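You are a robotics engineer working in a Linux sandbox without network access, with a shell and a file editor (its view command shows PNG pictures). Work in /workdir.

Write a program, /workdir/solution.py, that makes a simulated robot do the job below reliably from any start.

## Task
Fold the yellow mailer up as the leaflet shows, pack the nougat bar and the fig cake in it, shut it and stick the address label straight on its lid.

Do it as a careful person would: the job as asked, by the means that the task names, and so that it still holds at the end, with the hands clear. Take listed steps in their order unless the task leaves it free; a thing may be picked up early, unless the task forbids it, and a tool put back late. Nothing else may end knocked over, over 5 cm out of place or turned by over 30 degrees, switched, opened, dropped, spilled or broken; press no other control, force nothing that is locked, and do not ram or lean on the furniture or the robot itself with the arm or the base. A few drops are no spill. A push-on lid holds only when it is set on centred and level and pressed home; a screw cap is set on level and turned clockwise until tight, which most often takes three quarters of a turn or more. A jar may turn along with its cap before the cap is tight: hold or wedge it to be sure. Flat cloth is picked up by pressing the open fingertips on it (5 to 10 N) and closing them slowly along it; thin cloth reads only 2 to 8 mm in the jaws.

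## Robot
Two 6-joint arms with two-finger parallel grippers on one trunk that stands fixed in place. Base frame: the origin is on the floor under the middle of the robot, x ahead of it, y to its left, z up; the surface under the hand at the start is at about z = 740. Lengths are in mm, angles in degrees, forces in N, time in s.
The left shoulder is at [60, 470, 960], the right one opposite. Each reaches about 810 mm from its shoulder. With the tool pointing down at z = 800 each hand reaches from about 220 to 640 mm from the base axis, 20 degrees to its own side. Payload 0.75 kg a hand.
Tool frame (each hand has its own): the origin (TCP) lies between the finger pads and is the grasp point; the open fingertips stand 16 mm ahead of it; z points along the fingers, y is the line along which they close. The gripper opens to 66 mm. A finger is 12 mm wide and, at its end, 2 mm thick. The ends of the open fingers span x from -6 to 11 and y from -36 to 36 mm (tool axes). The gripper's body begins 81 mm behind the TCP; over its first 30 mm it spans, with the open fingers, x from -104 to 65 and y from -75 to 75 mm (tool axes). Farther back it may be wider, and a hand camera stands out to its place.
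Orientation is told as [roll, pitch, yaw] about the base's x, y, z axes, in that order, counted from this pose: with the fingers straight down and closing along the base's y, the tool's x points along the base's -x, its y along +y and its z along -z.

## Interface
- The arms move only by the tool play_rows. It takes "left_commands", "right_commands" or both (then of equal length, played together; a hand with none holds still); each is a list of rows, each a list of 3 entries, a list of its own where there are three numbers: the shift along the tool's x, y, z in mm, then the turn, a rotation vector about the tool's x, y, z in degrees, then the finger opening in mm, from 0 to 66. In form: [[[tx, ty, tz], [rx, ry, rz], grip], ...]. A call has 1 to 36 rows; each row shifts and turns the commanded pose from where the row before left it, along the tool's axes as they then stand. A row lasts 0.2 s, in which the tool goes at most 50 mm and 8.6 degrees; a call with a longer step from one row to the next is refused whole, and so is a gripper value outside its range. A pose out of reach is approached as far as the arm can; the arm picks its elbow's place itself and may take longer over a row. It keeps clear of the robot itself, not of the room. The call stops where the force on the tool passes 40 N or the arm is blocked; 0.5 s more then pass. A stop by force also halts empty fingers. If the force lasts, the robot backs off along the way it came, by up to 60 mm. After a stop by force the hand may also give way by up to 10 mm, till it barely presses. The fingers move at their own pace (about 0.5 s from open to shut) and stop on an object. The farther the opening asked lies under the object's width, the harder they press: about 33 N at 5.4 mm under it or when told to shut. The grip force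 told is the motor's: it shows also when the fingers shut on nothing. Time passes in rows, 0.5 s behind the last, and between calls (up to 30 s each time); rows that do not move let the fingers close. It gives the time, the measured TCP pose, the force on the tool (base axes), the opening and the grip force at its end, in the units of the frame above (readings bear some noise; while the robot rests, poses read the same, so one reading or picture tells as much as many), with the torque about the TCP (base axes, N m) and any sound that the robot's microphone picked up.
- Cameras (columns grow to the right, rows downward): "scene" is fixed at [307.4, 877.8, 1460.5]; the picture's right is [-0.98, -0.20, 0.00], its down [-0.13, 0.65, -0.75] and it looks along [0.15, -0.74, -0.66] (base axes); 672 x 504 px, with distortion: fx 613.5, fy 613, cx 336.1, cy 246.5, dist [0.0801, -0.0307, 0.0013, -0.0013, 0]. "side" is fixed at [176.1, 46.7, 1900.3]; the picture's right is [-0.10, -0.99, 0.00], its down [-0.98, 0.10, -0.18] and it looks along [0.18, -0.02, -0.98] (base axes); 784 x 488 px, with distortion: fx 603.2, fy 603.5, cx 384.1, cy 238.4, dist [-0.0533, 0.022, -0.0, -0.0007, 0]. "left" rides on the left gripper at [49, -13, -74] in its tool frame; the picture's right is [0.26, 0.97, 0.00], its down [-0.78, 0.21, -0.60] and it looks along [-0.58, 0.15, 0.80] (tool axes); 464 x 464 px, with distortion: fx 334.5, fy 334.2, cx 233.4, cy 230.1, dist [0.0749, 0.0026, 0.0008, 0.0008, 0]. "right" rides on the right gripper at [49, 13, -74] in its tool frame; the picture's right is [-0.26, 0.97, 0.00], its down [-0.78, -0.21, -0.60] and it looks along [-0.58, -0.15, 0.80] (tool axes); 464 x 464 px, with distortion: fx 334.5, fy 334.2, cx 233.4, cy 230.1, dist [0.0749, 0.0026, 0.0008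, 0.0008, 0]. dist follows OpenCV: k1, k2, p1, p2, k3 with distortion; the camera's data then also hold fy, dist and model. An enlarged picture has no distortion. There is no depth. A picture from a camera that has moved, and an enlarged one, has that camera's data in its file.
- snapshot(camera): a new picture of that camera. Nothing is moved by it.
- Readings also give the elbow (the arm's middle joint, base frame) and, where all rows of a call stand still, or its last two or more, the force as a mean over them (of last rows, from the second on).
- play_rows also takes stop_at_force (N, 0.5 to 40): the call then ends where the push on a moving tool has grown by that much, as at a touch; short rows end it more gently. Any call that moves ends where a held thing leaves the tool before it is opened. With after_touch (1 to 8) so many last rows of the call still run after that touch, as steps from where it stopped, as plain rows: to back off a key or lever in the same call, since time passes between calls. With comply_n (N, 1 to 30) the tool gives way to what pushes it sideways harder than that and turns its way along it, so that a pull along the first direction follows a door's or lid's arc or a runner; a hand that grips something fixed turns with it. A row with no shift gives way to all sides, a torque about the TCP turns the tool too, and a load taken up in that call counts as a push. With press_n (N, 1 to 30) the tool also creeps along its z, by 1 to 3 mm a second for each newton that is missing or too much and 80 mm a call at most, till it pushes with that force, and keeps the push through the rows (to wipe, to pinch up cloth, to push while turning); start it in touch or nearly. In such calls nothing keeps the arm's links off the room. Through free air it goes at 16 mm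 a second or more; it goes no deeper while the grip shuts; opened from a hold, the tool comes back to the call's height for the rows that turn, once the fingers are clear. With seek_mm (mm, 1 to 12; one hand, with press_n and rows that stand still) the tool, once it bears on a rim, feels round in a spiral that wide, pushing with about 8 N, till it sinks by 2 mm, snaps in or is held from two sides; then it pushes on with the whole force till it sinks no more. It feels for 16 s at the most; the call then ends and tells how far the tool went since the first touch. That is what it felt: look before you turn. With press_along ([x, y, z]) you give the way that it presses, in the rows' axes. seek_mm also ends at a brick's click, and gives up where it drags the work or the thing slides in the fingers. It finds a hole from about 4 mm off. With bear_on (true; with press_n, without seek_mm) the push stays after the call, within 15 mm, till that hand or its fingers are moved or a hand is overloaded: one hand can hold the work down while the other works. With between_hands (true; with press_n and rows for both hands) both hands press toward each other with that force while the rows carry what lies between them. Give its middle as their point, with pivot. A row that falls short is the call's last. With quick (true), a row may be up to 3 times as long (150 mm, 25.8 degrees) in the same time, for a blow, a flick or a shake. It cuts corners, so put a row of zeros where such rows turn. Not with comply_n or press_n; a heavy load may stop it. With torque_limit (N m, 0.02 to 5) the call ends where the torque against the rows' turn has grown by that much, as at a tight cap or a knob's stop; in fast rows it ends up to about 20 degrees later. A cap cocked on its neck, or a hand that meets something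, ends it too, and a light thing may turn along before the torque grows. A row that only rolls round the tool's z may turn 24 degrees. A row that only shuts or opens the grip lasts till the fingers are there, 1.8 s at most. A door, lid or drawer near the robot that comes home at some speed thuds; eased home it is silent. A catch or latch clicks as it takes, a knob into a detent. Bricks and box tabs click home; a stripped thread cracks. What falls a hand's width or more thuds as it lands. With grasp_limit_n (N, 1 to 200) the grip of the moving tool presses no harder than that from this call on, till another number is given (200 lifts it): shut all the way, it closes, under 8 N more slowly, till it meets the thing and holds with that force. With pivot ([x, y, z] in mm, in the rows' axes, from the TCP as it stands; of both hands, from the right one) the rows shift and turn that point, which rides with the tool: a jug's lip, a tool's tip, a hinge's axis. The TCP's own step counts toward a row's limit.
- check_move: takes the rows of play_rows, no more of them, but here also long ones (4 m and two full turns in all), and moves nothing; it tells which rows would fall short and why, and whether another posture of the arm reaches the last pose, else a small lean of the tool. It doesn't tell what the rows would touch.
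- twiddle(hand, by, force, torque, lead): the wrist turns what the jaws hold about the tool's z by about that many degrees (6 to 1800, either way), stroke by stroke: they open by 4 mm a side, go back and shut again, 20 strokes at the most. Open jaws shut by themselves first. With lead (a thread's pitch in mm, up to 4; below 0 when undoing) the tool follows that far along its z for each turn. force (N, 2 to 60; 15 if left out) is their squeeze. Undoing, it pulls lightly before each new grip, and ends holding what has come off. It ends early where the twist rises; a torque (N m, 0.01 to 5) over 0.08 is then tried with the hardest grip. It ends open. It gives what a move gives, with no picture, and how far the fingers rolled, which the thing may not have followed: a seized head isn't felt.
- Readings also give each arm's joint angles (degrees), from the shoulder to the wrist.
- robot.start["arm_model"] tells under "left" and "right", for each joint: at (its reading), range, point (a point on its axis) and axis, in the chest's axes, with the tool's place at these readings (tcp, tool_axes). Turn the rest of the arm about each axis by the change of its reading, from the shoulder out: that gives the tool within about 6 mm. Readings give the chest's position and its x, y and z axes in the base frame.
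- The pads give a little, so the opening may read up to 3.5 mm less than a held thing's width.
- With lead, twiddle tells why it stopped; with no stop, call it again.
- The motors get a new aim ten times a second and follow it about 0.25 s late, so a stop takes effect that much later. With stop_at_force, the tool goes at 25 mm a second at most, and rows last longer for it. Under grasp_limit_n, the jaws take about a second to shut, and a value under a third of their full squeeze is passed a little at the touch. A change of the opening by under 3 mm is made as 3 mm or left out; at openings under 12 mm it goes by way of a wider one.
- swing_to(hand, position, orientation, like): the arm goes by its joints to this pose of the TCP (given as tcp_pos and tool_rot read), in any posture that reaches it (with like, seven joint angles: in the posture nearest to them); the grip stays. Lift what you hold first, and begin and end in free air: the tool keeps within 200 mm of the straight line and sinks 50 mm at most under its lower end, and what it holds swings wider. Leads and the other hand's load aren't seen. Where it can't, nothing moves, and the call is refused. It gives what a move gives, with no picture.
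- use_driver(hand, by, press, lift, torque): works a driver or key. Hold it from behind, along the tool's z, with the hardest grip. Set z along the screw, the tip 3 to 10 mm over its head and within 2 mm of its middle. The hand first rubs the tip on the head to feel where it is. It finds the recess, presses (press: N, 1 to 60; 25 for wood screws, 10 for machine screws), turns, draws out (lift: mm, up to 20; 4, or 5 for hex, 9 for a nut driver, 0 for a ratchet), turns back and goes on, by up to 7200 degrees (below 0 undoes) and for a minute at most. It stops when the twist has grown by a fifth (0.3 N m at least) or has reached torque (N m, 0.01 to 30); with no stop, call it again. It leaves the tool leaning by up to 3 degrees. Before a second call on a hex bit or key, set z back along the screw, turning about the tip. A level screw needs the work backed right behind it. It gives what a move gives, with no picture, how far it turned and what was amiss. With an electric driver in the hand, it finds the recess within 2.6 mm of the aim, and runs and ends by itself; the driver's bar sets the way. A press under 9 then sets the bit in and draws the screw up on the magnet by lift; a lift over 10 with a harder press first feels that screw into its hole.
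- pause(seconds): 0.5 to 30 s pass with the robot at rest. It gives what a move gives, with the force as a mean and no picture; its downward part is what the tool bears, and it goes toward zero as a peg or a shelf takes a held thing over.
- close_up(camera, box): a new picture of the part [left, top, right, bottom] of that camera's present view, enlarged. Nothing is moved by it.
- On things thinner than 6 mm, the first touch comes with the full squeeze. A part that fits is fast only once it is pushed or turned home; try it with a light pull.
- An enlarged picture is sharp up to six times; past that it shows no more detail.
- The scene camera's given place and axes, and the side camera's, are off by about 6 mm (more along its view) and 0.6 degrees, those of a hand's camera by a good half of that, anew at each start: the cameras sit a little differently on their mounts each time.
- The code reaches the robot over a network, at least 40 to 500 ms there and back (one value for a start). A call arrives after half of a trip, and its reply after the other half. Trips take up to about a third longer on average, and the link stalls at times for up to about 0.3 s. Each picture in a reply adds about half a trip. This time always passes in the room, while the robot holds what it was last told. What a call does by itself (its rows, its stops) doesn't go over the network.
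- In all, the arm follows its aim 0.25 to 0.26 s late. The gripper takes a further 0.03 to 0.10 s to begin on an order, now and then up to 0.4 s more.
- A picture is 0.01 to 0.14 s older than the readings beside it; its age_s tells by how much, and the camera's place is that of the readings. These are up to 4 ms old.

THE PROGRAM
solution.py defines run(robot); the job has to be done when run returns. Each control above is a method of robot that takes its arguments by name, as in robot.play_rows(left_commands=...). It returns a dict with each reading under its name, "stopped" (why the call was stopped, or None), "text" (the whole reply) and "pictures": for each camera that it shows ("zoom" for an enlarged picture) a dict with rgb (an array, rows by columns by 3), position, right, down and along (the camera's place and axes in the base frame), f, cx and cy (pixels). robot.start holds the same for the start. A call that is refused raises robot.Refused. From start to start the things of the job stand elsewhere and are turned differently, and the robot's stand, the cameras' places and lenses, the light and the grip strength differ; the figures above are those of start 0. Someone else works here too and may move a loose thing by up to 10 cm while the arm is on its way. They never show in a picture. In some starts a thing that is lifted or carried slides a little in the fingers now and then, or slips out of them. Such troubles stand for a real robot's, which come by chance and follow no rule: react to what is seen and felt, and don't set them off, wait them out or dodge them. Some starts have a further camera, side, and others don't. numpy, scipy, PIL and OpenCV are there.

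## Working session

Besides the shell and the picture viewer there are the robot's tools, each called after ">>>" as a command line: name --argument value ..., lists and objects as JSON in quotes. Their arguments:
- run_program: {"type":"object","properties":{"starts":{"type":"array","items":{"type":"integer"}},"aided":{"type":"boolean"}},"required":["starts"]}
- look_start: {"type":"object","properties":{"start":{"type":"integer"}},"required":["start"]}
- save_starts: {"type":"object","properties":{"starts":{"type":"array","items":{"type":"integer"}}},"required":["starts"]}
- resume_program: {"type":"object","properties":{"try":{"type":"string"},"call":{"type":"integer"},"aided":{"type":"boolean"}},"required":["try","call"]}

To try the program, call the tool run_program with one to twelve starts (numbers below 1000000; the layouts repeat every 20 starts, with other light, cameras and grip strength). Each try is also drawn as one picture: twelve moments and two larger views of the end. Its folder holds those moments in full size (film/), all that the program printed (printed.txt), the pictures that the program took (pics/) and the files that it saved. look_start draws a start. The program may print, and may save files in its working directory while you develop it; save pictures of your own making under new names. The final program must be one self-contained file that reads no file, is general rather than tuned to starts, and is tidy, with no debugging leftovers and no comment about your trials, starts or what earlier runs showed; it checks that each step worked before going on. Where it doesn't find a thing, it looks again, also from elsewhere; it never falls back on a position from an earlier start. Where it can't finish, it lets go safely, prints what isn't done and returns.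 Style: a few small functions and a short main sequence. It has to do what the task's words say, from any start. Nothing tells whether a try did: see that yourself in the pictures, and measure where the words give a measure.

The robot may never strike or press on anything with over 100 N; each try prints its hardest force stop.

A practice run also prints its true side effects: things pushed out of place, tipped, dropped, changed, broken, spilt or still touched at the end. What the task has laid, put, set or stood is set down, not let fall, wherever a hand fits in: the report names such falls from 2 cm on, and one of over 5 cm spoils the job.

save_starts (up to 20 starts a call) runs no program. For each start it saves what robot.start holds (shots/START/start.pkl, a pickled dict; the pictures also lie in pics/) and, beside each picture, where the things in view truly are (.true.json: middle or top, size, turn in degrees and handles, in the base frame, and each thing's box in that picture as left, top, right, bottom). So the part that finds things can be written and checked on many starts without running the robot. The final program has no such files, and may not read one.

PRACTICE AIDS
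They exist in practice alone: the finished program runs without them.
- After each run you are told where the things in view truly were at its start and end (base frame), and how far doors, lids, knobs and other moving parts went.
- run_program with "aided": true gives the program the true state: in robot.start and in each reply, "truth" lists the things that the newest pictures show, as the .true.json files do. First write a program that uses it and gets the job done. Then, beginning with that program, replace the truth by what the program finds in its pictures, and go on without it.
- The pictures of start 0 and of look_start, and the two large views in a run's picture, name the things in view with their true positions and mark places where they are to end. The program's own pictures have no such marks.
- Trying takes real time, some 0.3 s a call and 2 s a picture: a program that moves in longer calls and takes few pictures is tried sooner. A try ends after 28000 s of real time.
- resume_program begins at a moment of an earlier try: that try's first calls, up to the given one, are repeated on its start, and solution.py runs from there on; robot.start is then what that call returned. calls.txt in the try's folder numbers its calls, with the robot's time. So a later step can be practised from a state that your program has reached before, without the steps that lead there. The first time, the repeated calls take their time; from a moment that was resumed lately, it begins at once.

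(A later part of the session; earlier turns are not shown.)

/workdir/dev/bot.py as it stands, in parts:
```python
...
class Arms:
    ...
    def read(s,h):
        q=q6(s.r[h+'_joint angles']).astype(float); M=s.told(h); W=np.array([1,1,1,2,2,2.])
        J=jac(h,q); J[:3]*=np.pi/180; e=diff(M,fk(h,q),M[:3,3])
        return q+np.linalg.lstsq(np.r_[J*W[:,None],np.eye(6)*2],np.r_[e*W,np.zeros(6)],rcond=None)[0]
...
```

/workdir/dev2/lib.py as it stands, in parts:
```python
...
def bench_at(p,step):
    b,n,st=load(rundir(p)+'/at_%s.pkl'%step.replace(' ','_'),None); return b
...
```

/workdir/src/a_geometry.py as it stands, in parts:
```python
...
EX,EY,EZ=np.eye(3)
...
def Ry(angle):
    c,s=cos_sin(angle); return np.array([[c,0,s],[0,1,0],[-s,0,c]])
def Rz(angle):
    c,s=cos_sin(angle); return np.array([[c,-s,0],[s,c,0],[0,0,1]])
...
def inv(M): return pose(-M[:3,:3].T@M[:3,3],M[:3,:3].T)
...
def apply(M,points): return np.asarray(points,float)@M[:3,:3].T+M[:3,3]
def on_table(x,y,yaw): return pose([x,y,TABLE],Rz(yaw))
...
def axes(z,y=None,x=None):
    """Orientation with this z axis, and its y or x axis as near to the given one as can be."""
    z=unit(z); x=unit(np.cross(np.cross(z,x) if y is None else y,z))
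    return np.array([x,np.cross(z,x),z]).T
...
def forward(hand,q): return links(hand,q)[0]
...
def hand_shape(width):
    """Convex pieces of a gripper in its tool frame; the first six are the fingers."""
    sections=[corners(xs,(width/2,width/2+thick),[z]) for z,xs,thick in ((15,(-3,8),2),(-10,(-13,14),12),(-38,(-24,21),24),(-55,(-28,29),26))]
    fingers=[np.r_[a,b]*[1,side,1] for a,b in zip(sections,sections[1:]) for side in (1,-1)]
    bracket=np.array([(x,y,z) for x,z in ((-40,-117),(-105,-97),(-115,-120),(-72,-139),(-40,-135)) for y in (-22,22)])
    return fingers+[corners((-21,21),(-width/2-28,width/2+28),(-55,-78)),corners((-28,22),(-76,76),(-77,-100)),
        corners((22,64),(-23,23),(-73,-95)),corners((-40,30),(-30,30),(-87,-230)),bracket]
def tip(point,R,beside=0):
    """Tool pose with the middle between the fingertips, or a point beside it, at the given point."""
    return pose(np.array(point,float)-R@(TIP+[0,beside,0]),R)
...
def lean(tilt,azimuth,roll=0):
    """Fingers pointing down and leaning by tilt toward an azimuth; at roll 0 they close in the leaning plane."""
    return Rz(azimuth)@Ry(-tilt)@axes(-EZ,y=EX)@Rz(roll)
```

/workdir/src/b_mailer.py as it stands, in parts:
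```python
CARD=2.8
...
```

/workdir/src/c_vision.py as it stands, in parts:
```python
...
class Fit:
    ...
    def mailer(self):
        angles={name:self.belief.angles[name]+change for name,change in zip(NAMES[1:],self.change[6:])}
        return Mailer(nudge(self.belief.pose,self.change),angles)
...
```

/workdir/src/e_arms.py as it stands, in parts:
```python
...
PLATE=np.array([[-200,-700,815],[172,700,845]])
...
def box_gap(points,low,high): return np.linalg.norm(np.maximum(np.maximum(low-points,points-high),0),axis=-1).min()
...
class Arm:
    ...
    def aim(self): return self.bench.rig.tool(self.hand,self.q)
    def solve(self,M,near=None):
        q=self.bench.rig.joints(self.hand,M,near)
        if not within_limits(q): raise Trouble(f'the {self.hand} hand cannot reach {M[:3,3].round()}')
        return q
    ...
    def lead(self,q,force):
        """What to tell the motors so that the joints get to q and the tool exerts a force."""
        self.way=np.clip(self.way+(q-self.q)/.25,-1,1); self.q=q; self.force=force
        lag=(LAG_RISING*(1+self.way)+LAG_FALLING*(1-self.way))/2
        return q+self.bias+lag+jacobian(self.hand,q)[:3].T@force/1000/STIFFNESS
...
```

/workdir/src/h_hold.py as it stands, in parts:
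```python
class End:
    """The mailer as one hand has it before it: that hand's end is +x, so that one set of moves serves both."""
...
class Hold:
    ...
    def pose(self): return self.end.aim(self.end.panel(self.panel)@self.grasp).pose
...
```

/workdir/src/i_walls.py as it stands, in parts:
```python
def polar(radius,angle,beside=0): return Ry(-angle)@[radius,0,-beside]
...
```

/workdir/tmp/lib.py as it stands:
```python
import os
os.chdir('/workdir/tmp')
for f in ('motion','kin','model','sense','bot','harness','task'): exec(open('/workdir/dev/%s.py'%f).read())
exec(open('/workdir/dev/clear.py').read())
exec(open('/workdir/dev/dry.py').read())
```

>>> run_program --starts '[1,3,9,14]' --aided true

```text
start 1: the program ran to its end; ended at 312 s after 234 calls; force stops 0; side effects: none; picture: runs/058_start1/film.png
truly, at the start (base frame, mm): yellow mailer middle [514.0, -8.0, 741.0], turned 89.0 degrees; nougat bar middle [523.0, 313.0, 748.0], turned -134.0 degrees; yellow mailer inside top [510.0, -8.0, 743.0], turned 89.0 degrees; fig cake middle [381.0, 317.0, 749.0], turned 62.0 degrees; address label middle [394.0, -289.0, 816.0], turned -103.0 degrees; yellow mailer left back ear middle [424.0, -127.0, 741.0], turned to 0.0 degrees (shut 90.0, open 0.0); yellow mailer left lid wing middle [335.0, -112.0, 741.0], turned to 0.0 degrees (shut 90.0, open 0.0); label feeder middle [451.0, -303.0, 777.0], turned -103.0 degrees; yellow mailer left wall top middle [510.0, -169.0, 741.0], turned to 0.0 degrees (shut 90.0, open 0.0); yellow mailer left outer wall middle [511.0, -136.0, 741.0], turned to -0.0 degrees (shut 90.0, open 0.0); yellow mailer left inner wall middle [509.0, -201.0, 741.0], turned to 0.0 degrees (shut 90.0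, open 0.0); yellow mailer back wall middle [425.0, -5.0, 741.0], turned to -0.0 degrees (shut 90.0, open 0.0); yellow mailer lid middle [339.0, -3.0, 741.0], turned to -0.0 degrees (shut 90.0, open 0.0); yellow mailer tuck flap middle [255.0, -1.0, 741.0], turned to -0.0 degrees (shut 90.0, open 0.0); yellow mailer left front ear middle [598.0, -131.0, 741.0], turned to -0.0 degrees (shut 90.0, open 0.0); yellow mailer right lid wing middle [340.0, 106.0, 741.0], turned to 0.0 degrees (shut 90.0, open 0.0)
truly, at the end (base frame, mm): yellow mailer middle [493.0, -48.0, 742.0], turned -18.0 degrees; nougat bar middle [523.0, 313.0, 748.0], turned -134.0 degrees; yellow mailer inside top [494.0, -44.0, 743.0], turned -18.0 degrees; fig cake middle [381.0, 317.0, 749.0], turned 62.0 degrees; address label middle [394.0, -290.0, 816.0], turned -103.0 degrees; yellow mailer lid middle [547.0, 119.0, 742.0], turned to 0.0 degrees (shut 90.0, open 0.0); yellow mailer back wall middle [520.0, 36.0, 742.0], turned to -0.0 degrees (shut 90.0, open 0.0); yellow mailer front wall middle [466.0, -132.0, 742.0], turned to 0.1 degrees (shut 90.0, open 0.0); yellow mailer left lid wing middle [444.0, 153.0, 742.0], turned to 0.1 degrees (shut 90.0, open 0.0); yellow mailer left front ear middle [351.0, -94.0, 742.0], turned to 0.0 degrees (shut 90.0, open 0.0); yellow mailer left outer wall middle [371.0, -9.0, 742.0], turned to 0.0 degrees (shut 90.0, open 0.0); yellow mailer left back ear middle [405.0, 72.0, 742.0], turned to 0.2 degrees (shut 90.0, open 0.0); yellow mailer left wall top middle [340.0, 1.0, 742.0], turned to -0.0 degrees (shut 90.0, open 0.0); yellow mailer tuck flap middle [572.0, 198.0, 742.0], turned to 0.0 degrees (shut 90.0, open 0.0); yellow mailer right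 lid wing middle [651.0, 87.0, 742.0], turned to 0.1 degrees (shut 90.0, open 0.0); yellow mailer left inner wall middle [309.0, 11.0, 742.0], turned to 0.0 degrees (shut 90.0, open 0.0)
truly, parts that move: yellow mailer left back ear turns from 90 (shut) to 0 (open) degrees: 0 at the start, 0 to 0.2 on the way, 0.2 at the end; yellow mailer left lid wing turns from 90 (shut) to 0 (open) degrees: 0 at the start, 0 to 0.1 on the way, 0.1 at the end; yellow mailer left wall top turns from 90 (shut) to 0 (open) degrees: 0 at the start, 0 to 0 on the way, -0 at the end; yellow mailer left outer wall turns from 90 (shut) to 0 (open) degrees: -0 at the start, -0 to 0.1 on the way, 0 at the end; yellow mailer left inner wall turns from 90 (shut) to 0 (open) degrees: 0 at the start, 0 to 0 on the way, 0 at the end; yellow mailer back wall turns from 90 (shut) to 0 (open) degrees: -0 at the start, -0 to -0 on the way, -0 at the end; yellow mailer lid turns from 90 (shut) to 0 (open) degrees: -0 at the start, -0 to -0 on the way, 0 at the end; yellow mailer tuck flap turns from 90 (shut) to 0 (open) degrees: -0 at the start, -0 to -0 on the way, 0 at the end
TROUBLE place the flat mailer does not follow the fingers

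start 3: the program ran to its end; ended at 226 s after 129 calls; force stops 0; side effects: sweets box is still touched; sweets box front is still touched; picture: runs/058_start3/film.png
truly, at the start (base frame, mm): yellow mailer middle [233.0, 138.0, 741.0], turned -81.0 degrees; nougat bar middle [449.0, 485.0, 748.0], turned -53.0 degrees; yellow mailer inside top [237.0, 138.0, 743.0], turned -81.0 degrees; fig cake middle [238.0, 419.0, 749.0], turned -154.0 degrees; address label middle [465.0, -336.0, 816.0], turned -73.0 degrees; yellow mailer right outer wall middle [253.0, 11.0, 741.0], turned to -0.0 degrees (shut 90.0, open 0.0); yellow mailer right back ear middle [338.0, 32.0, 741.0], turned to 0.0 degrees (shut 90.0, open 0.0); yellow mailer right wall top middle [259.0, -21.0, 741.0], turned to 0.0 degrees (shut 90.0, open 0.0); yellow mailer right inner wall middle [264.0, -53.0, 741.0], turned to 0.0 degrees (shut 90.0, open 0.0); yellow mailer right front ear middle [166.0, 4.0, 741.0], turned to -0.0 degrees (shut 90.0, open 0.0); yellow mailer back wall middle [320.0, 152.0, 741.0], turned to -0.0 degrees (shut 90.0, open 0.0); yellow mailer right lid wing middle [425.0, 59.0, 741.0], turned to 0.0 degrees (shut 90.0, open 0.0); yellow mailer lid middle [406.0, 166.0, 741.0], turned to -0.0 degrees (shut 90.0, open 0.0); yellow mailer left inner wall middle [202.0, 328.0, 741.0], turned to 0.0 degrees (shut 90.0, open 0.0); yellow mailer left back ear middle [299.0, 271.0, 741.0], turned to 0.0 degrees (shut 90.0, open 0.0); yellow mailer left lid wing middle [390.0, 273.0, 741.0], turned to 0.0 degrees (shut 90.0, open 0.0)
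truly, at the end (base frame, mm): yellow mailer middle [420.0, 21.0, 742.0], turned -89.0 degrees; nougat bar middle [449.0, 485.0, 748.0], turned -53.0 degrees; yellow mailer inside top [424.0, 21.0, 743.0], turned -89.0 degrees; fig cake middle [238.0, 419.0, 749.0], turned -154.0 degrees; address label middle [465.0, -336.0, 816.0], turned -73.0 degrees; yellow mailer front wall middle [332.0, 19.0, 742.0], turned to -0.0 degrees (shut 90.0, open 0.0); yellow mailer left front ear middle [331.0, 140.0, 742.0], turned to 0.0 degrees (shut 90.0, open 0.0); yellow mailer back wall middle [509.0, 22.0, 742.0], turned to -0.0 degrees (shut 90.0, open 0.0); yellow mailer left outer wall middle [418.0, 149.0, 742.0], turned to 0.0 degrees (shut 90.0, open 0.0); yellow mailer left back ear middle [505.0, 143.0, 742.0], turned to 0.2 degrees (shut 90.0, open 0.0); yellow mailer left wall top middle [417.0, 182.0, 742.0], turned to 0.0 degrees (shut 90.0, open 0.0); yellow mailer right outer wall middle [422.0, -107.0, 742.0], turned to 0.2 degrees (shut 90.0, open 0.0); yellow mailer right front ear middle [335.0, -102.0, 742.0], turned to 0.0 degrees (shut 90.0, open 0.0); yellow mailer right back ear middle [509.0, -99.0, 742.0], turned to 0.0 degrees (shut 90.0, open 0.0); yellow mailer left inner wall middle [417.0, 214.0, 742.0], turned to -0.0 degrees (shut 90.0, open 0.0); yellow mailer lid middle [596.0, 24.0, 742.0], turned to 0.0 degrees (shut 90.0, open 0.0)
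truly, parts that move: yellow mailer right outer wall turns from 90 (shut) to 0 (open) degrees: -0 at the start, -0 to 0.3 on the way, 0.2 at the end; yellow mailer right back ear turns from 90 (shut) to 0 (open) degrees: 0 at the start, 0 to 0 on the way, 0 at the end; yellow mailer right wall top turns from 90 (shut) to 0 (open) degrees: 0 at the start, 0 to 0 on the way, -0 at the end; yellow mailer right inner wall turns from 90 (shut) to 0 (open) degrees: 0 at the start, 0 to 0 on the way, -0 at the end; yellow mailer right front ear turns from 90 (shut) to 0 (open) degrees: -0 at the start, -0 to -0 on the way, 0 at the end; yellow mailer back wall turns from 90 (shut) to 0 (open) degrees: -0 at the start, -0 to -0 on the way, -0 at the end; yellow mailer right lid wing turns from 90 (shut) to 0 (open) degrees: 0 at the start, 0 to 0 on the way, 0 at the end; yellow mailer lid turns from 90 (shut) to 0 (open) degrees: -0 at the start, -0 to -0 on the way, 0 at the end
TROUBLE front stopped in row 4 (left hand): the arm was blocked (hand on something outside); the commanded pose is now the measured one

start 9: the program ran to its end; ended at 332 s after 229 calls; force stops 0; side effects: none; picture: runs/058_start9/film.png
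truly, at the start (base frame, mm): yellow mailer middle [331.0, -2.0, 741.0], turned 172.0 degrees; nougat bar middle [267.0, 380.0, 748.0], turned -151.0 degrees; yellow mailer inside top [331.0, -6.0, 743.0], turned 172.0 degrees; fig cake middle [432.0, 287.0, 749.0], turned 11.0 degrees; address label middle [391.0, -366.0, 816.0], turned -63.0 degrees; yellow mailer back wall middle [319.0, -90.0, 741.0], turned to -0.0 degrees (shut 90.0, open 0.0); yellow mailer left back ear middle [439.0, -105.0, 741.0], turned to 0.0 degrees (shut 90.0, open 0.0); yellow mailer lid middle [307.0, -176.0, 741.0], turned to -0.0 degrees (shut 90.0, open 0.0); yellow mailer left outer wall middle [458.0, -20.0, 741.0], turned to -0.0 degrees (shut 90.0, open 0.0); yellow mailer left lid wing middle [414.0, -192.0, 741.0], turned to 0.0 degrees (shut 90.0, open 0.0); yellow mailer front wall middle [344.0, 85.0, 741.0], turned to 0.0 degrees (shut 90.0, open 0.0); yellow mailer left wall top middle [491.0, -25.0, 741.0], turned to 0.0 degrees (shut 90.0, open 0.0); yellow mailer right back ear middle [199.0, -71.0, 741.0], turned to 0.0 degrees (shut 90.0, open 0.0); yellow mailer right front ear middle [224.0, 101.0, 741.0], turned to -0.0 degrees (shut 90.0, open 0.0); yellow mailer right outer wall middle [205.0, 16.0, 741.0], turned to -0.0 degrees (shut 90.0, open 0.0); yellow mailer right lid wing middle [199.0, -162.0, 741.0], turned to 0.0 degrees (shut 90.0, open 0.0)
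truly, at the end (base frame, mm): yellow mailer middle [430.0, 20.0, 742.0], turned -139.0 degrees; nougat bar middle [267.0, 380.0, 748.0], turned -151.0 degrees; yellow mailer inside top [432.0, 17.0, 743.0], turned -139.0 degrees; fig cake middle [432.0, 287.0, 749.0], turned 11.0 degrees; address label middle [391.0, -366.0, 816.0], turned -63.0 degrees; yellow mailer back wall middle [488.0, -47.0, 742.0], turned to -0.0 degrees (shut 90.0, open 0.0); yellow mailer lid middle [545.0, -112.0, 742.0], turned to 0.0 degrees (shut 90.0, open 0.0); yellow mailer front wall middle [371.0, 86.0, 742.0], turned to 0.1 degrees (shut 90.0, open 0.0); yellow mailer left outer wall middle [526.0, 104.0, 742.0], turned to 0.1 degrees (shut 90.0, open 0.0); yellow mailer left front ear middle [463.0, 165.0, 742.0], turned to 0.0 degrees (shut 90.0, open 0.0); yellow mailer left wall top middle [550.0, 126.0, 742.0], turned to 0.2 degrees (shut 90.0, open 0.0); yellow mailer right lid wing middle [464.0, -185.0, 742.0], turned to 0.2 degrees (shut 90.0, open 0.0); yellow mailer right back ear middle [396.0, -125.0, 742.0], turned to 0.2 degrees (shut 90.0, open 0.0); yellow mailer left lid wing middle [628.0, -41.0, 742.0], turned to 0.1 degrees (shut 90.0, open 0.0); yellow mailer left back ear middle [578.0, 34.0, 742.0], turned to 0.1 degrees (shut 90.0, open 0.0); yellow mailer tuck flap middle [600.0, -174.0, 742.0], turned to 0.0 degrees (shut 90.0, open 0.0)
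truly, parts that move: yellow mailer back wall turns from 90 (shut) to 0 (open) degrees: -0 at the start, -0 to -0 on the way, -0 at the end; yellow mailer left back ear turns from 90 (shut) to 0 (open) degrees: 0 at the start, 0 to 0.1 on the way, 0.1 at the end; yellow mailer lid turns from 90 (shut) to 0 (open) degrees: -0 at the start, -0 to 0.1 on the way, 0 at the end; yellow mailer left outer wall turns from 90 (shut) to 0 (open) degrees: -0 at the start, -0 to 0.2 on the way, 0.1 at the end; yellow mailer left lid wing turns from 90 (shut) to 0 (open) degrees: 0 at the start, 0 to 0.2 on the way, 0.1 at the end; yellow mailer front wall turns from 90 (shut) to 0 (open) degrees: 0 at the start, 0 to 0.1 on the way, 0.1 at the end; yellow mailer left wall top turns from 90 (shut) to 0 (open) degrees: 0 at the start, 0 to 0.2 on the way, 0.2 at the end; yellow mailer right back ear turns from 90 (shut) to 0 (open) degrees: 0 at the start, 0 to 0.2 on the way, 0.2 at the end
TROUBLE place the flat mailer does not follow the fingers

start 14: the program ran to its end; ended at 169 s after 73 calls; force stops 0; side effects: sweets box is still touched; sweets box front is still touched; picture: runs/058_start14/film.png
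truly, at the start (base frame, mm): yellow mailer middle [311.0, 121.0, 741.0], turned -84.0 degrees; nougat bar middle [556.0, 412.0, 748.0], turned -69.0 degrees; yellow mailer inside top [315.0, 121.0, 743.0], turned -84.0 degrees; fig cake middle [407.0, 398.0, 749.0], turned 109.0 degrees; address label middle [466.0, -327.0, 816.0], turned -55.0 degrees; yellow mailer right outer wall middle [323.0, -6.0, 741.0], turned to -0.0 degrees (shut 90.0, open 0.0); yellow mailer right front ear middle [236.0, -8.0, 741.0], turned to -0.0 degrees (shut 90.0, open 0.0); yellow mailer right wall top middle [326.0, -39.0, 741.0], turned to 0.0 degrees (shut 90.0, open 0.0); yellow mailer right inner wall middle [329.0, -71.0, 741.0], turned to 0.0 degrees (shut 90.0, open 0.0); yellow mailer right back ear middle [409.0, 9.0, 741.0], turned to 0.0 degrees (shut 90.0, open 0.0); yellow mailer left back ear middle [386.0, 250.0, 741.0], turned to 0.0 degrees (shut 90.0, open 0.0); yellow mailer front wall middle [223.0, 112.0, 741.0], turned to 0.0 degrees (shut 90.0, open 0.0); yellow mailer left lid wing middle [476.0, 246.0, 741.0], turned to 0.0 degrees (shut 90.0, open 0.0); yellow mailer left inner wall middle [292.0, 313.0, 741.0], turned to 0.0 degrees (shut 90.0, open 0.0); yellow mailer left wall top middle [295.0, 281.0, 741.0], turned to 0.0 degrees (shut 90.0, open 0.0); yellow mailer back wall middle [399.0, 130.0, 741.0], turned to -0.0 degrees (shut 90.0, open 0.0)
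truly, at the end (base frame, mm): yellow mailer middle [415.0, 35.0, 741.0], turned -88.0 degrees; nougat bar middle [556.0, 412.0, 748.0], turned -69.0 degrees; yellow mailer inside top [419.0, 35.0, 743.0], turned -88.0 degrees; fig cake middle [407.0, 398.0, 749.0], turned 109.0 degrees; address label middle [466.0, -327.0, 816.0], turned -55.0 degrees; yellow mailer front wall middle [326.0, 32.0, 742.0], turned to 0.2 degrees (shut 90.0, open 0.0); yellow mailer left front ear middle [323.0, 153.0, 742.0], turned to 0.0 degrees (shut 90.0, open 0.0); yellow mailer back wall middle [503.0, 38.0, 742.0], turned to 0.0 degrees (shut 90.0, open 0.0); yellow mailer left outer wall middle [410.0, 163.0, 742.0], turned to 0.0 degrees (shut 90.0, open 0.0); yellow mailer left back ear middle [497.0, 159.0, 742.0], turned to 0.0 degrees (shut 90.0, open 0.0); yellow mailer left wall top middle [409.0, 196.0, 742.0], turned to -0.0 degrees (shut 90.0, open 0.0); yellow mailer right outer wall middle [419.0, -93.0, 742.0], turned to 0.3 degrees (shut 90.0, open 0.0); yellow mailer right front ear middle [332.0, -89.0, 742.0], turned to 0.0 degrees (shut 90.0, open 0.0); yellow mailer right back ear middle [506.0, -83.0, 742.0], turned to 0.0 degrees (shut 90.0, open 0.0); yellow mailer left inner wall middle [407.0, 228.0, 742.0], turned to -0.0 degrees (shut 90.0, open 0.0); yellow mailer lid middle [590.0, 41.0, 742.0], turned to -0.0 degrees (shut 90.0, open 0.0)
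truly, parts that move: yellow mailer right outer wall turns from 90 (shut) to 0 (open) degrees: -0 at the start, -0 to 0.4 on the way, 0.3 at the end; yellow mailer right front ear turns from 90 (shut) to 0 (open) degrees: -0 at the start, -0 to -0 on the way, 0 at the end; yellow mailer right wall top turns from 90 (shut) to 0 (open) degrees: 0 at the start, 0 to 0 on the way, -0 at the end; yellow mailer right inner wall turns from 90 (shut) to 0 (open) degrees: 0 at the start, 0 to 0 on the way, -0 at the end; yellow mailer right back ear turns from 90 (shut) to 0 (open) degrees: 0 at the start, 0 to 0 on the way, 0 at the end; yellow mailer left back ear turns from 90 (shut) to 0 (open) degrees: 0 at the start, 0 to 0 on the way, 0 at the end; yellow mailer front wall turns from 90 (shut) to 0 (open) degrees: 0 at the start, 0 to 0.2 on the way, 0.2 at the end; yellow mailer left lid wing turns from 90 (shut) to 0 (open) degrees: 0 at the start, 0 to 0 on the way, 0 at the end
TROUBLE front an arm fell short of its aim
```

```bash
cd /workdir; cat > n.sh <<'E'
#!/bin/bash
# n.sh RUNPREFIX [FROM [TO]] : notes between two step marks
for d in $(ls -d /workdir/runs/$1*); do echo "--- $(basename $d)"
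awk -v a="== ${2:-place} #" -v b="== ${3:-zzz} #" 'index($0,a)==1{p=1} p{print} index($0,b)==1{p=0}' $d/notes.txt | grep -v "${SKIP:-zzzz}" | sed 's/  */ /g; s/\[ /[/g; s/ t [0-9.]* wall/ wall/' | cut -c1-${W:-170}; done
E
chmod +x n.sh; SKIP='look over\|\. dragged' ./n.sh 058
```

```text
--- 058_start1
== place #42 wall 150
plan [468.6 -3.5 88.3] [475. 20. -90.] 19
look dragged #58 scsileri 0.93 [523 -20 0 71] e[4 3 0] 
plan [476.2 -3.7 70.7] [475. 20. -90.] 17
look dragged #74 scsileri 0.91 [539 -20 0 66] e[5 3 0] 
plan [493.4 0.4 66. ] [475. 20. -90.] 17
look dragged #90 scsileri 0.93 [551 -22 0 62] e[4 3 0] 
plan [507.2 1.5 61.7] [475. 20. -90.] 16
look dragged #106 scsileri 0.92 [561 -27 0 58] e[4 2 0] 
plan [519.3 0.3 57.6] [475. 20. -90.] 16
look dragged #122 scsileri 0.91 [552 -29 0 51] e[4 3 0] 
plan [513.4 2.7 50.7] [475. 20. -90.] 15
look dragged #138 scsileri 0.92 [555 -41 0 41] e[4 3 0] 
plan [522.1 -3. 41.3] [475. 20. -90.] 14
look dragged #154 scsileri 0.93 [539 -53 0 27] e[4 3 0] 
plan [516.5 -8.2 27.1] [475. 20. -90.] 13
look dragged #170 scsileri 0.94 [537 -66 0 15] e[4 3 0] 
plan [524.1 -17.5 15. ] [475. 20. -90.] 11
look dragged #186 scsileri 0.93 [530 -69 0 6] e[4 4 -1] 
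plan [525. -19.7 6.3] [475. 20. -90.] 11
look dragged #202 scsileri 0.91 [514 -61 0 -3] e[4 3 0] 
plan [516.9 -10.6 -3.4] [475. 20. -90.] 10
look dragged #218 scsileri 0.91 [503 -48 0 -10] e[4 3 0] 
plan [511.8 1.7 -9.9] [475. 20. -90.] 9
look dragged #234 scsileri 0.93 [498 -45 0 -18] e[5 3 0] 
TROUBLE the flat mailer does not follow the fingers #234
--- 058_start14
== place #41 wall 178
plan [357.7 131.7 -84.2] [475. 30. -90.] 13
look dragged #58 scsileri 0.90 [417 40 0 -88] e[-3 7 0] 
plan [467.1 42.1 -88. ] [475. 30. -90.] 2
== front #58 wall 277
plan [467.1 42.1 -88. ] [475. 30. -90.] 2
look edge #64 scsileri 0.91 [416 41 -1 -88] e[-4 8 0] 
 . down #70 L e[0 3 -1] w30.0 g1 R e[3 2 4] w0.0 g26 
 . load #72 L e[3 4 0] w32.4 g7 R e[2 2 4] w0.0 g26 
TROUBLE an arm fell short of its aim #73
--- 058_start3
== place #82 wall 278
plan [280.2 149.9 -80.7] [475. 30. -90.] 20
look dragged #99 scsileri 0.95 [343 61 0 -88] e[-1 5 0] 
plan [392.6 63.3 -87.6] [475. 30. -90.] 9
look dragged #115 scsileri 0.96 [422 27 0 -89] e[-2 5 0] 
plan [471.8 28.2 -89.1] [471.8 28.2 -89.1] 1
== front #115 wall 431
plan [471.8 28.2 -89.1] [471.8 28.2 -89.1] 1
look edge #121 scsileri 0.95 [424 27 0 -89] e[0 5 0] 
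 . down #127 L e[3 1 0] w30.4 g1 R e[0 0 -1] w0.0 g25 
TROUBLE stopped in row 4 (left hand): the arm was blocked (hand on something outside); the commanded pose is now the measured one #129
--- 058_start9
== place #36 wall 142
plan [323.2 -52.8 171.7] [475. 0. 260.] 16
look dragged #53 scsileri 0.95 [378 28 0 -172] e[-1 -2 0] 
plan [384.7 -21.3 -172.1] [475. 0. -100.] 10
look dragged #69 scsileri 0.94 [384 32 0 -167] e[-1 -1 0] 
plan [394.4 -17.2 -167.5] [475. 0. -100.] 9
look dragged #85 scsileri 0.94 [393 24 0 -163] e[-1 -2 0] 
plan [407.1 -23.8 -163.3] [475. 0. -100.] 8
look dragged #101 scsileri 0.93 [401 22 0 -158] e[-1 -2 0] 
plan [419.9 -24.3 -157.8] [475. 0. -100.] 8
look dragged #117 scsileri 0.93 [410 19 0 -151] e[-1 -2 0] 
plan [434. -24.5 -151.1] [475. 0. -100.] 6
look dragged #133 scsileri 0.93 [412 20 0 -148] e[-1 -2 0] 
plan [438.5 -22.2 -148.2] [475. 0. -100.] 6
look dragged #149 scsileri 0.94 [414 20 0 -147] e[-1 -2 0] 
plan [441.5 -21.7 -146.9] [475. 0. -100.] 6
look dragged #165 scsileri 0.94 [417 19 0 -146] e[-1 -2 0] 
plan [444.8 -22.7 -145.8] [475. 0. -100.] 6
look dragged #181 scsileri 0.94 [419 18 0 -144] e[-1 -2 0] 
plan [448.4 -22.6 -144.1] [475. 0. -100.] 5
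look dragged #197 scsileri 0.92 [422 17 0 -142] e[-1 -2 0] 
plan [452.2 -22.3 -142.5] [475. 0. -100.] 5
look dragged #213 scsileri 0.93 [425 18 0 -141] e[-1 -1 0] 
plan [456.1 -21.1 -141. ] [475. 0. -100.] 5
look dragged #229 scsileri 0.94 [428 18 0 -139] e[-2 -2 0] 
TROUBLE the flat mailer does not follow the fingers #229
```

```bash
cd /workdir && cat > tmp/t.py <<'E'
exec(open('/workdir/dev2/lib.py').read())
b=bench_at('058_start14','front'); end=End(b,'left'); a=end.near
crease=pose([30,-59,CARD/2],Rz(-90))
def corner(point,tilt,skew,yaw,width,force):
    R=Rz(yaw)@Ry(tilt)@axes(-EZ,y=EX)@Ry(skew); return end.aim(crease@pose(point-R@[-3,width/2,14.5],R),width,crease[:3,:3]@force)
for x0,yaw in ((416,-88),(425,-95),(440,-90)):
  b.mailer.pose=on_table(x0-5,41,yaw)
  for key in ((0,59.5,18,1,5,2,-8,30),(6,59.5,18,1,5,-22,-8,30),(6,59.5,18,1,15,-22,12,30),(22,59.5,8,6,22,-22,12,30),(72,45,0,6,18,-10,0,30)):
    angle,radius,inward,upward,*posture=key; A=corner(polar(radius,angle,CARD/2),*posture,polar(-inward,angle,-upward)); q=a.solve(A.pose); s=a.lead(q,A.force)
    M=forward('left',s); g=[box_gap(apply(M,p),*PLATE) for p in hand_shape(30)]
    R=end.aim(tip([30,2,3],lean(31,0,90)),0,-13*EY-20*EZ); r=end.far; qr=r.solve(R.pose); Mr=forward('right',r.lead(qr,R.force))
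    P=np.concatenate([p+(p[::-1]-p)*t for p in [apply(Mr,x) for x in hand_shape(0)] for t in (0,.1,.2,.3,.4,.5)]); L=apply(inv(M),P)
    print(x0,key[:2],q.round(),(s-q).round(),'plate',np.round(min(g)),np.argmin(g),'hands',np.round(min(box_gap(L,p.min(0),p.max(0)) for p in hand_shape(30))),(M[:3,3]-forward('left',q)[:3,3]).round(),(Mr[:3,3]-forward('right',qr)[:3,3]).round())
E
python3 tmp/t.py; grep -n "down\|drag\|load\|rolled\|pushed" runs/056_start11/notes.txt | head -5; sed -n 40,56p runs/056_start11/notes.txt | cut -c1-150
```

```text
416 (0, 59.5) [ 61.  40.  90.  -6.  49. -15.] [-2. -2. -0. -3. -1. -0.] plate 71.0 7 hands 0.0 [29.  6. 18.] [-42.  -7. -58.]
416 (6, 59.5) [ 57.  31. 112.  17.  14. -40.] [-3. -2. -0. -0. -2. -0.] plate 64.0 7 hands 0.0 [28.  4. 18.] [-42.  -7. -58.]
416 (6, 59.5) [ 57.  31. 114.  28.   9. -72.] [-3. -2. -0. -0. -2. -0.] plate 62.0 7 hands 0.0 [29.  5. 19.] [-42.  -7. -58.]
416 (22, 59.5) [ 59.  27. 117.  -8.   3. -37.] [-1. -2. -0. -0. -1.  0.] plate 43.0 7 hands 6.0 [13. -2. 18.] [-42.  -7. -58.]
416 (72, 45) [ 59.  30. 101. -18.  31. -16.] [-1.  0. -1. -1.  0.  0.] plate 82.0 7 hands 7.0 [9. 2. 0.] [-42.  -7. -58.]
425 (0, 59.5) [ 59.  39.  92.  -6.  47. -24.] [-2.  0. -1. -2. -1. -0.] plate 81.0 7 hands 0.0 [25.  5.  5.] [-44.  -6. -54.]
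425 (6, 59.5) [ 52.  31. 112.  29.  17. -61.] [-3. -2. -0. -0. -2. -0.] plate 83.0 7 hands 4.0 [28.  3. 20.] [-44.  -6. -54.]
425 (6, 59.5) [ 52.  31. 114.  43.  13. -97.] [-3. -2. -0.  0. -2. -0.] plate 79.0 7 hands 0.0 [29.  4. 20.] [-44.  -6. -54.]
425 (22, 59.5) [  54.   27.  118.   49.    5. -104.] [-1. -2. -0.  0. -1. -0.] plate 63.0 7 hands 0.0 [16. -1. 19.] [-44.  -6. -54.]
425 (72, 45) [ 56.  30. 102. -13.  28. -30.] [-1.  0. -1. -1.  0.  0.] plate 95.0 7 hands 6.0 [ 7. -0.  1.] [-44.  -6. -54.]
440 (0, 59.5) [ 58.  41.  87.  -6.  50. -20.] [-2.  0. -1. -2. -0.  0.] plate 93.0 7 hands 0.0 [26.  7.  4.] [-42.  -9. -60.]
440 (6, 59.5) [ 53.  32. 109.  22.  17. -50.] [-3. -2. -0. -0. -2. -0.] plate 91.0 7 hands 1.0 [29.  5. 20.] [-42.  -9. -60.]
440 (6, 59.5) [ 53.  32. 111.  33.  12. -83.] [-3. -2. -0. -0. -2. -0.] plate 88.0 7 hands 0.0 [30.  6. 20.] [-42.  -9. -60.]
440 (22, 59.5) [ 55.  29. 114.  22.   5. -72.] [-1. -2. -0. -0. -1.  0.] plate 71.0 7 hands 2.0 [15. -1. 20.] [-42.  -9. -60.]
440 (72, 45) [ 55.  31.  98. -15.  31. -24.] [-1.  0. -1. -1.  0.  0.] plate 106.0 7 hands 9.0 [8. 1. 0.] [-42.  -9. -60.]
39:dragged # 49 t 101.8 ([420.0, 29.0, 742.0], -95.0, 0)  
42:down # 54 t 116.8 ([421.0, 29.0, 741.0], -95.0, 0)  
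45:drag # 55 t 118.5 ([418.0, 28.0, 741.0], -95.0, 0)  
47:load # 56 t 120.0 ([415.0, 29.0, 741.0], -95.0, 0)  
50:rolled # 57 t 123.6 ([421.0, 29.0, 741.0], -96.0, 0) front=5 
    l # 49 aim [ 330.  400. 1000.] err [ 0.2 -0.4  2.3] rot [-0.5 -0.5  0. ] F [ 8.5 -3.1  0.9] w 0.0 24.2
    r # 49 aim [ 330. -400. 1000.] err [0.  1.1 3.1] rot [ 1.  -0.4 -0. ] F [8.4 3.  2. ] w 0.0 24.8
down # 54 t 116.8 ([421.0, 29.0, 741.0], -95.0, 0)  
    l # 54 aim [316.6  70.6 755.8] err [ 1.4 -1.8 -0.1] rot [-0.1 -0.3 -0.1] F [-6.1 11.6 16.1] w 30.3 0.4
    r # 54 aim [433.2  46.3 754.1] err [2.9 0.5 2.4] rot [ 0.2 -0.2  0. ] F [-11.7 -13.5  26. ] w 0.0 25.2
drag # 55 t 118.5 ([418.0, 28.0, 741.0], -95.0, 0)  
    r # 55 aim [423.8  47.1 754.1] err [ 8.  -2.3  2.7] rot [-0.  -0.5 -0.1] F [18.1  7.7 14.1] w 0.0 25.2
load # 56 t 120.0 ([415.0, 29.0, 741.0], -95.0, 0)  
    l # 56 aim [316.6  70.6 755.8] err [ 2.6 -2.3  0.2] rot [ 0.1 -0.4 -0.5] F [-22.3  13.1   5.2] w 32.6 8.0
    r # 56 aim [422.3  47.3 754.1] err [ 6.2 -2.1  2.6] rot [ 0.  -0.6  0. ] F [15.2 -0.8 14.8] w 0.0 25.0
rolled # 57 t 123.6 ([421.0, 29.0, 741.0], -96.0, 0) front=5 
    l # 57 aim [316.5  71.9 762. ] err [ 6.   2.5 -0.6] rot [ 0.  -0.2  1.2] F [-11.6  -6.2  -6.2] w 32.6 8.6
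    r # 57 aim [422.3  47.3 754.1] err [-0.2  0.5  2.6] rot [-0.1 -0.2  0.7] F [13.1  0.  16. ] w 0.0 25.0
pushed # 58 t 127.3 ([422.0, 29.0, 741.0], -97.0, 0) front=69 
    l # 58 aim [357.6  68.1 801.5] err [4.7 1.6 3. ] rot [ 0.2 -0.9 -0.1] F [-9.  10.7  3.1] w 30.6 2.1
    r # 58 aim [422.3  47.3 754.1] err [-0.7  1.1  2.8] rot [-0.2 -0.2  0.7] F [ 4.4  1.2 17.8] w 0.0 25.0
pinched # 61 t 134.9 ([427.0, 32.0, 741.0], -98.0, 0) front=71 
```

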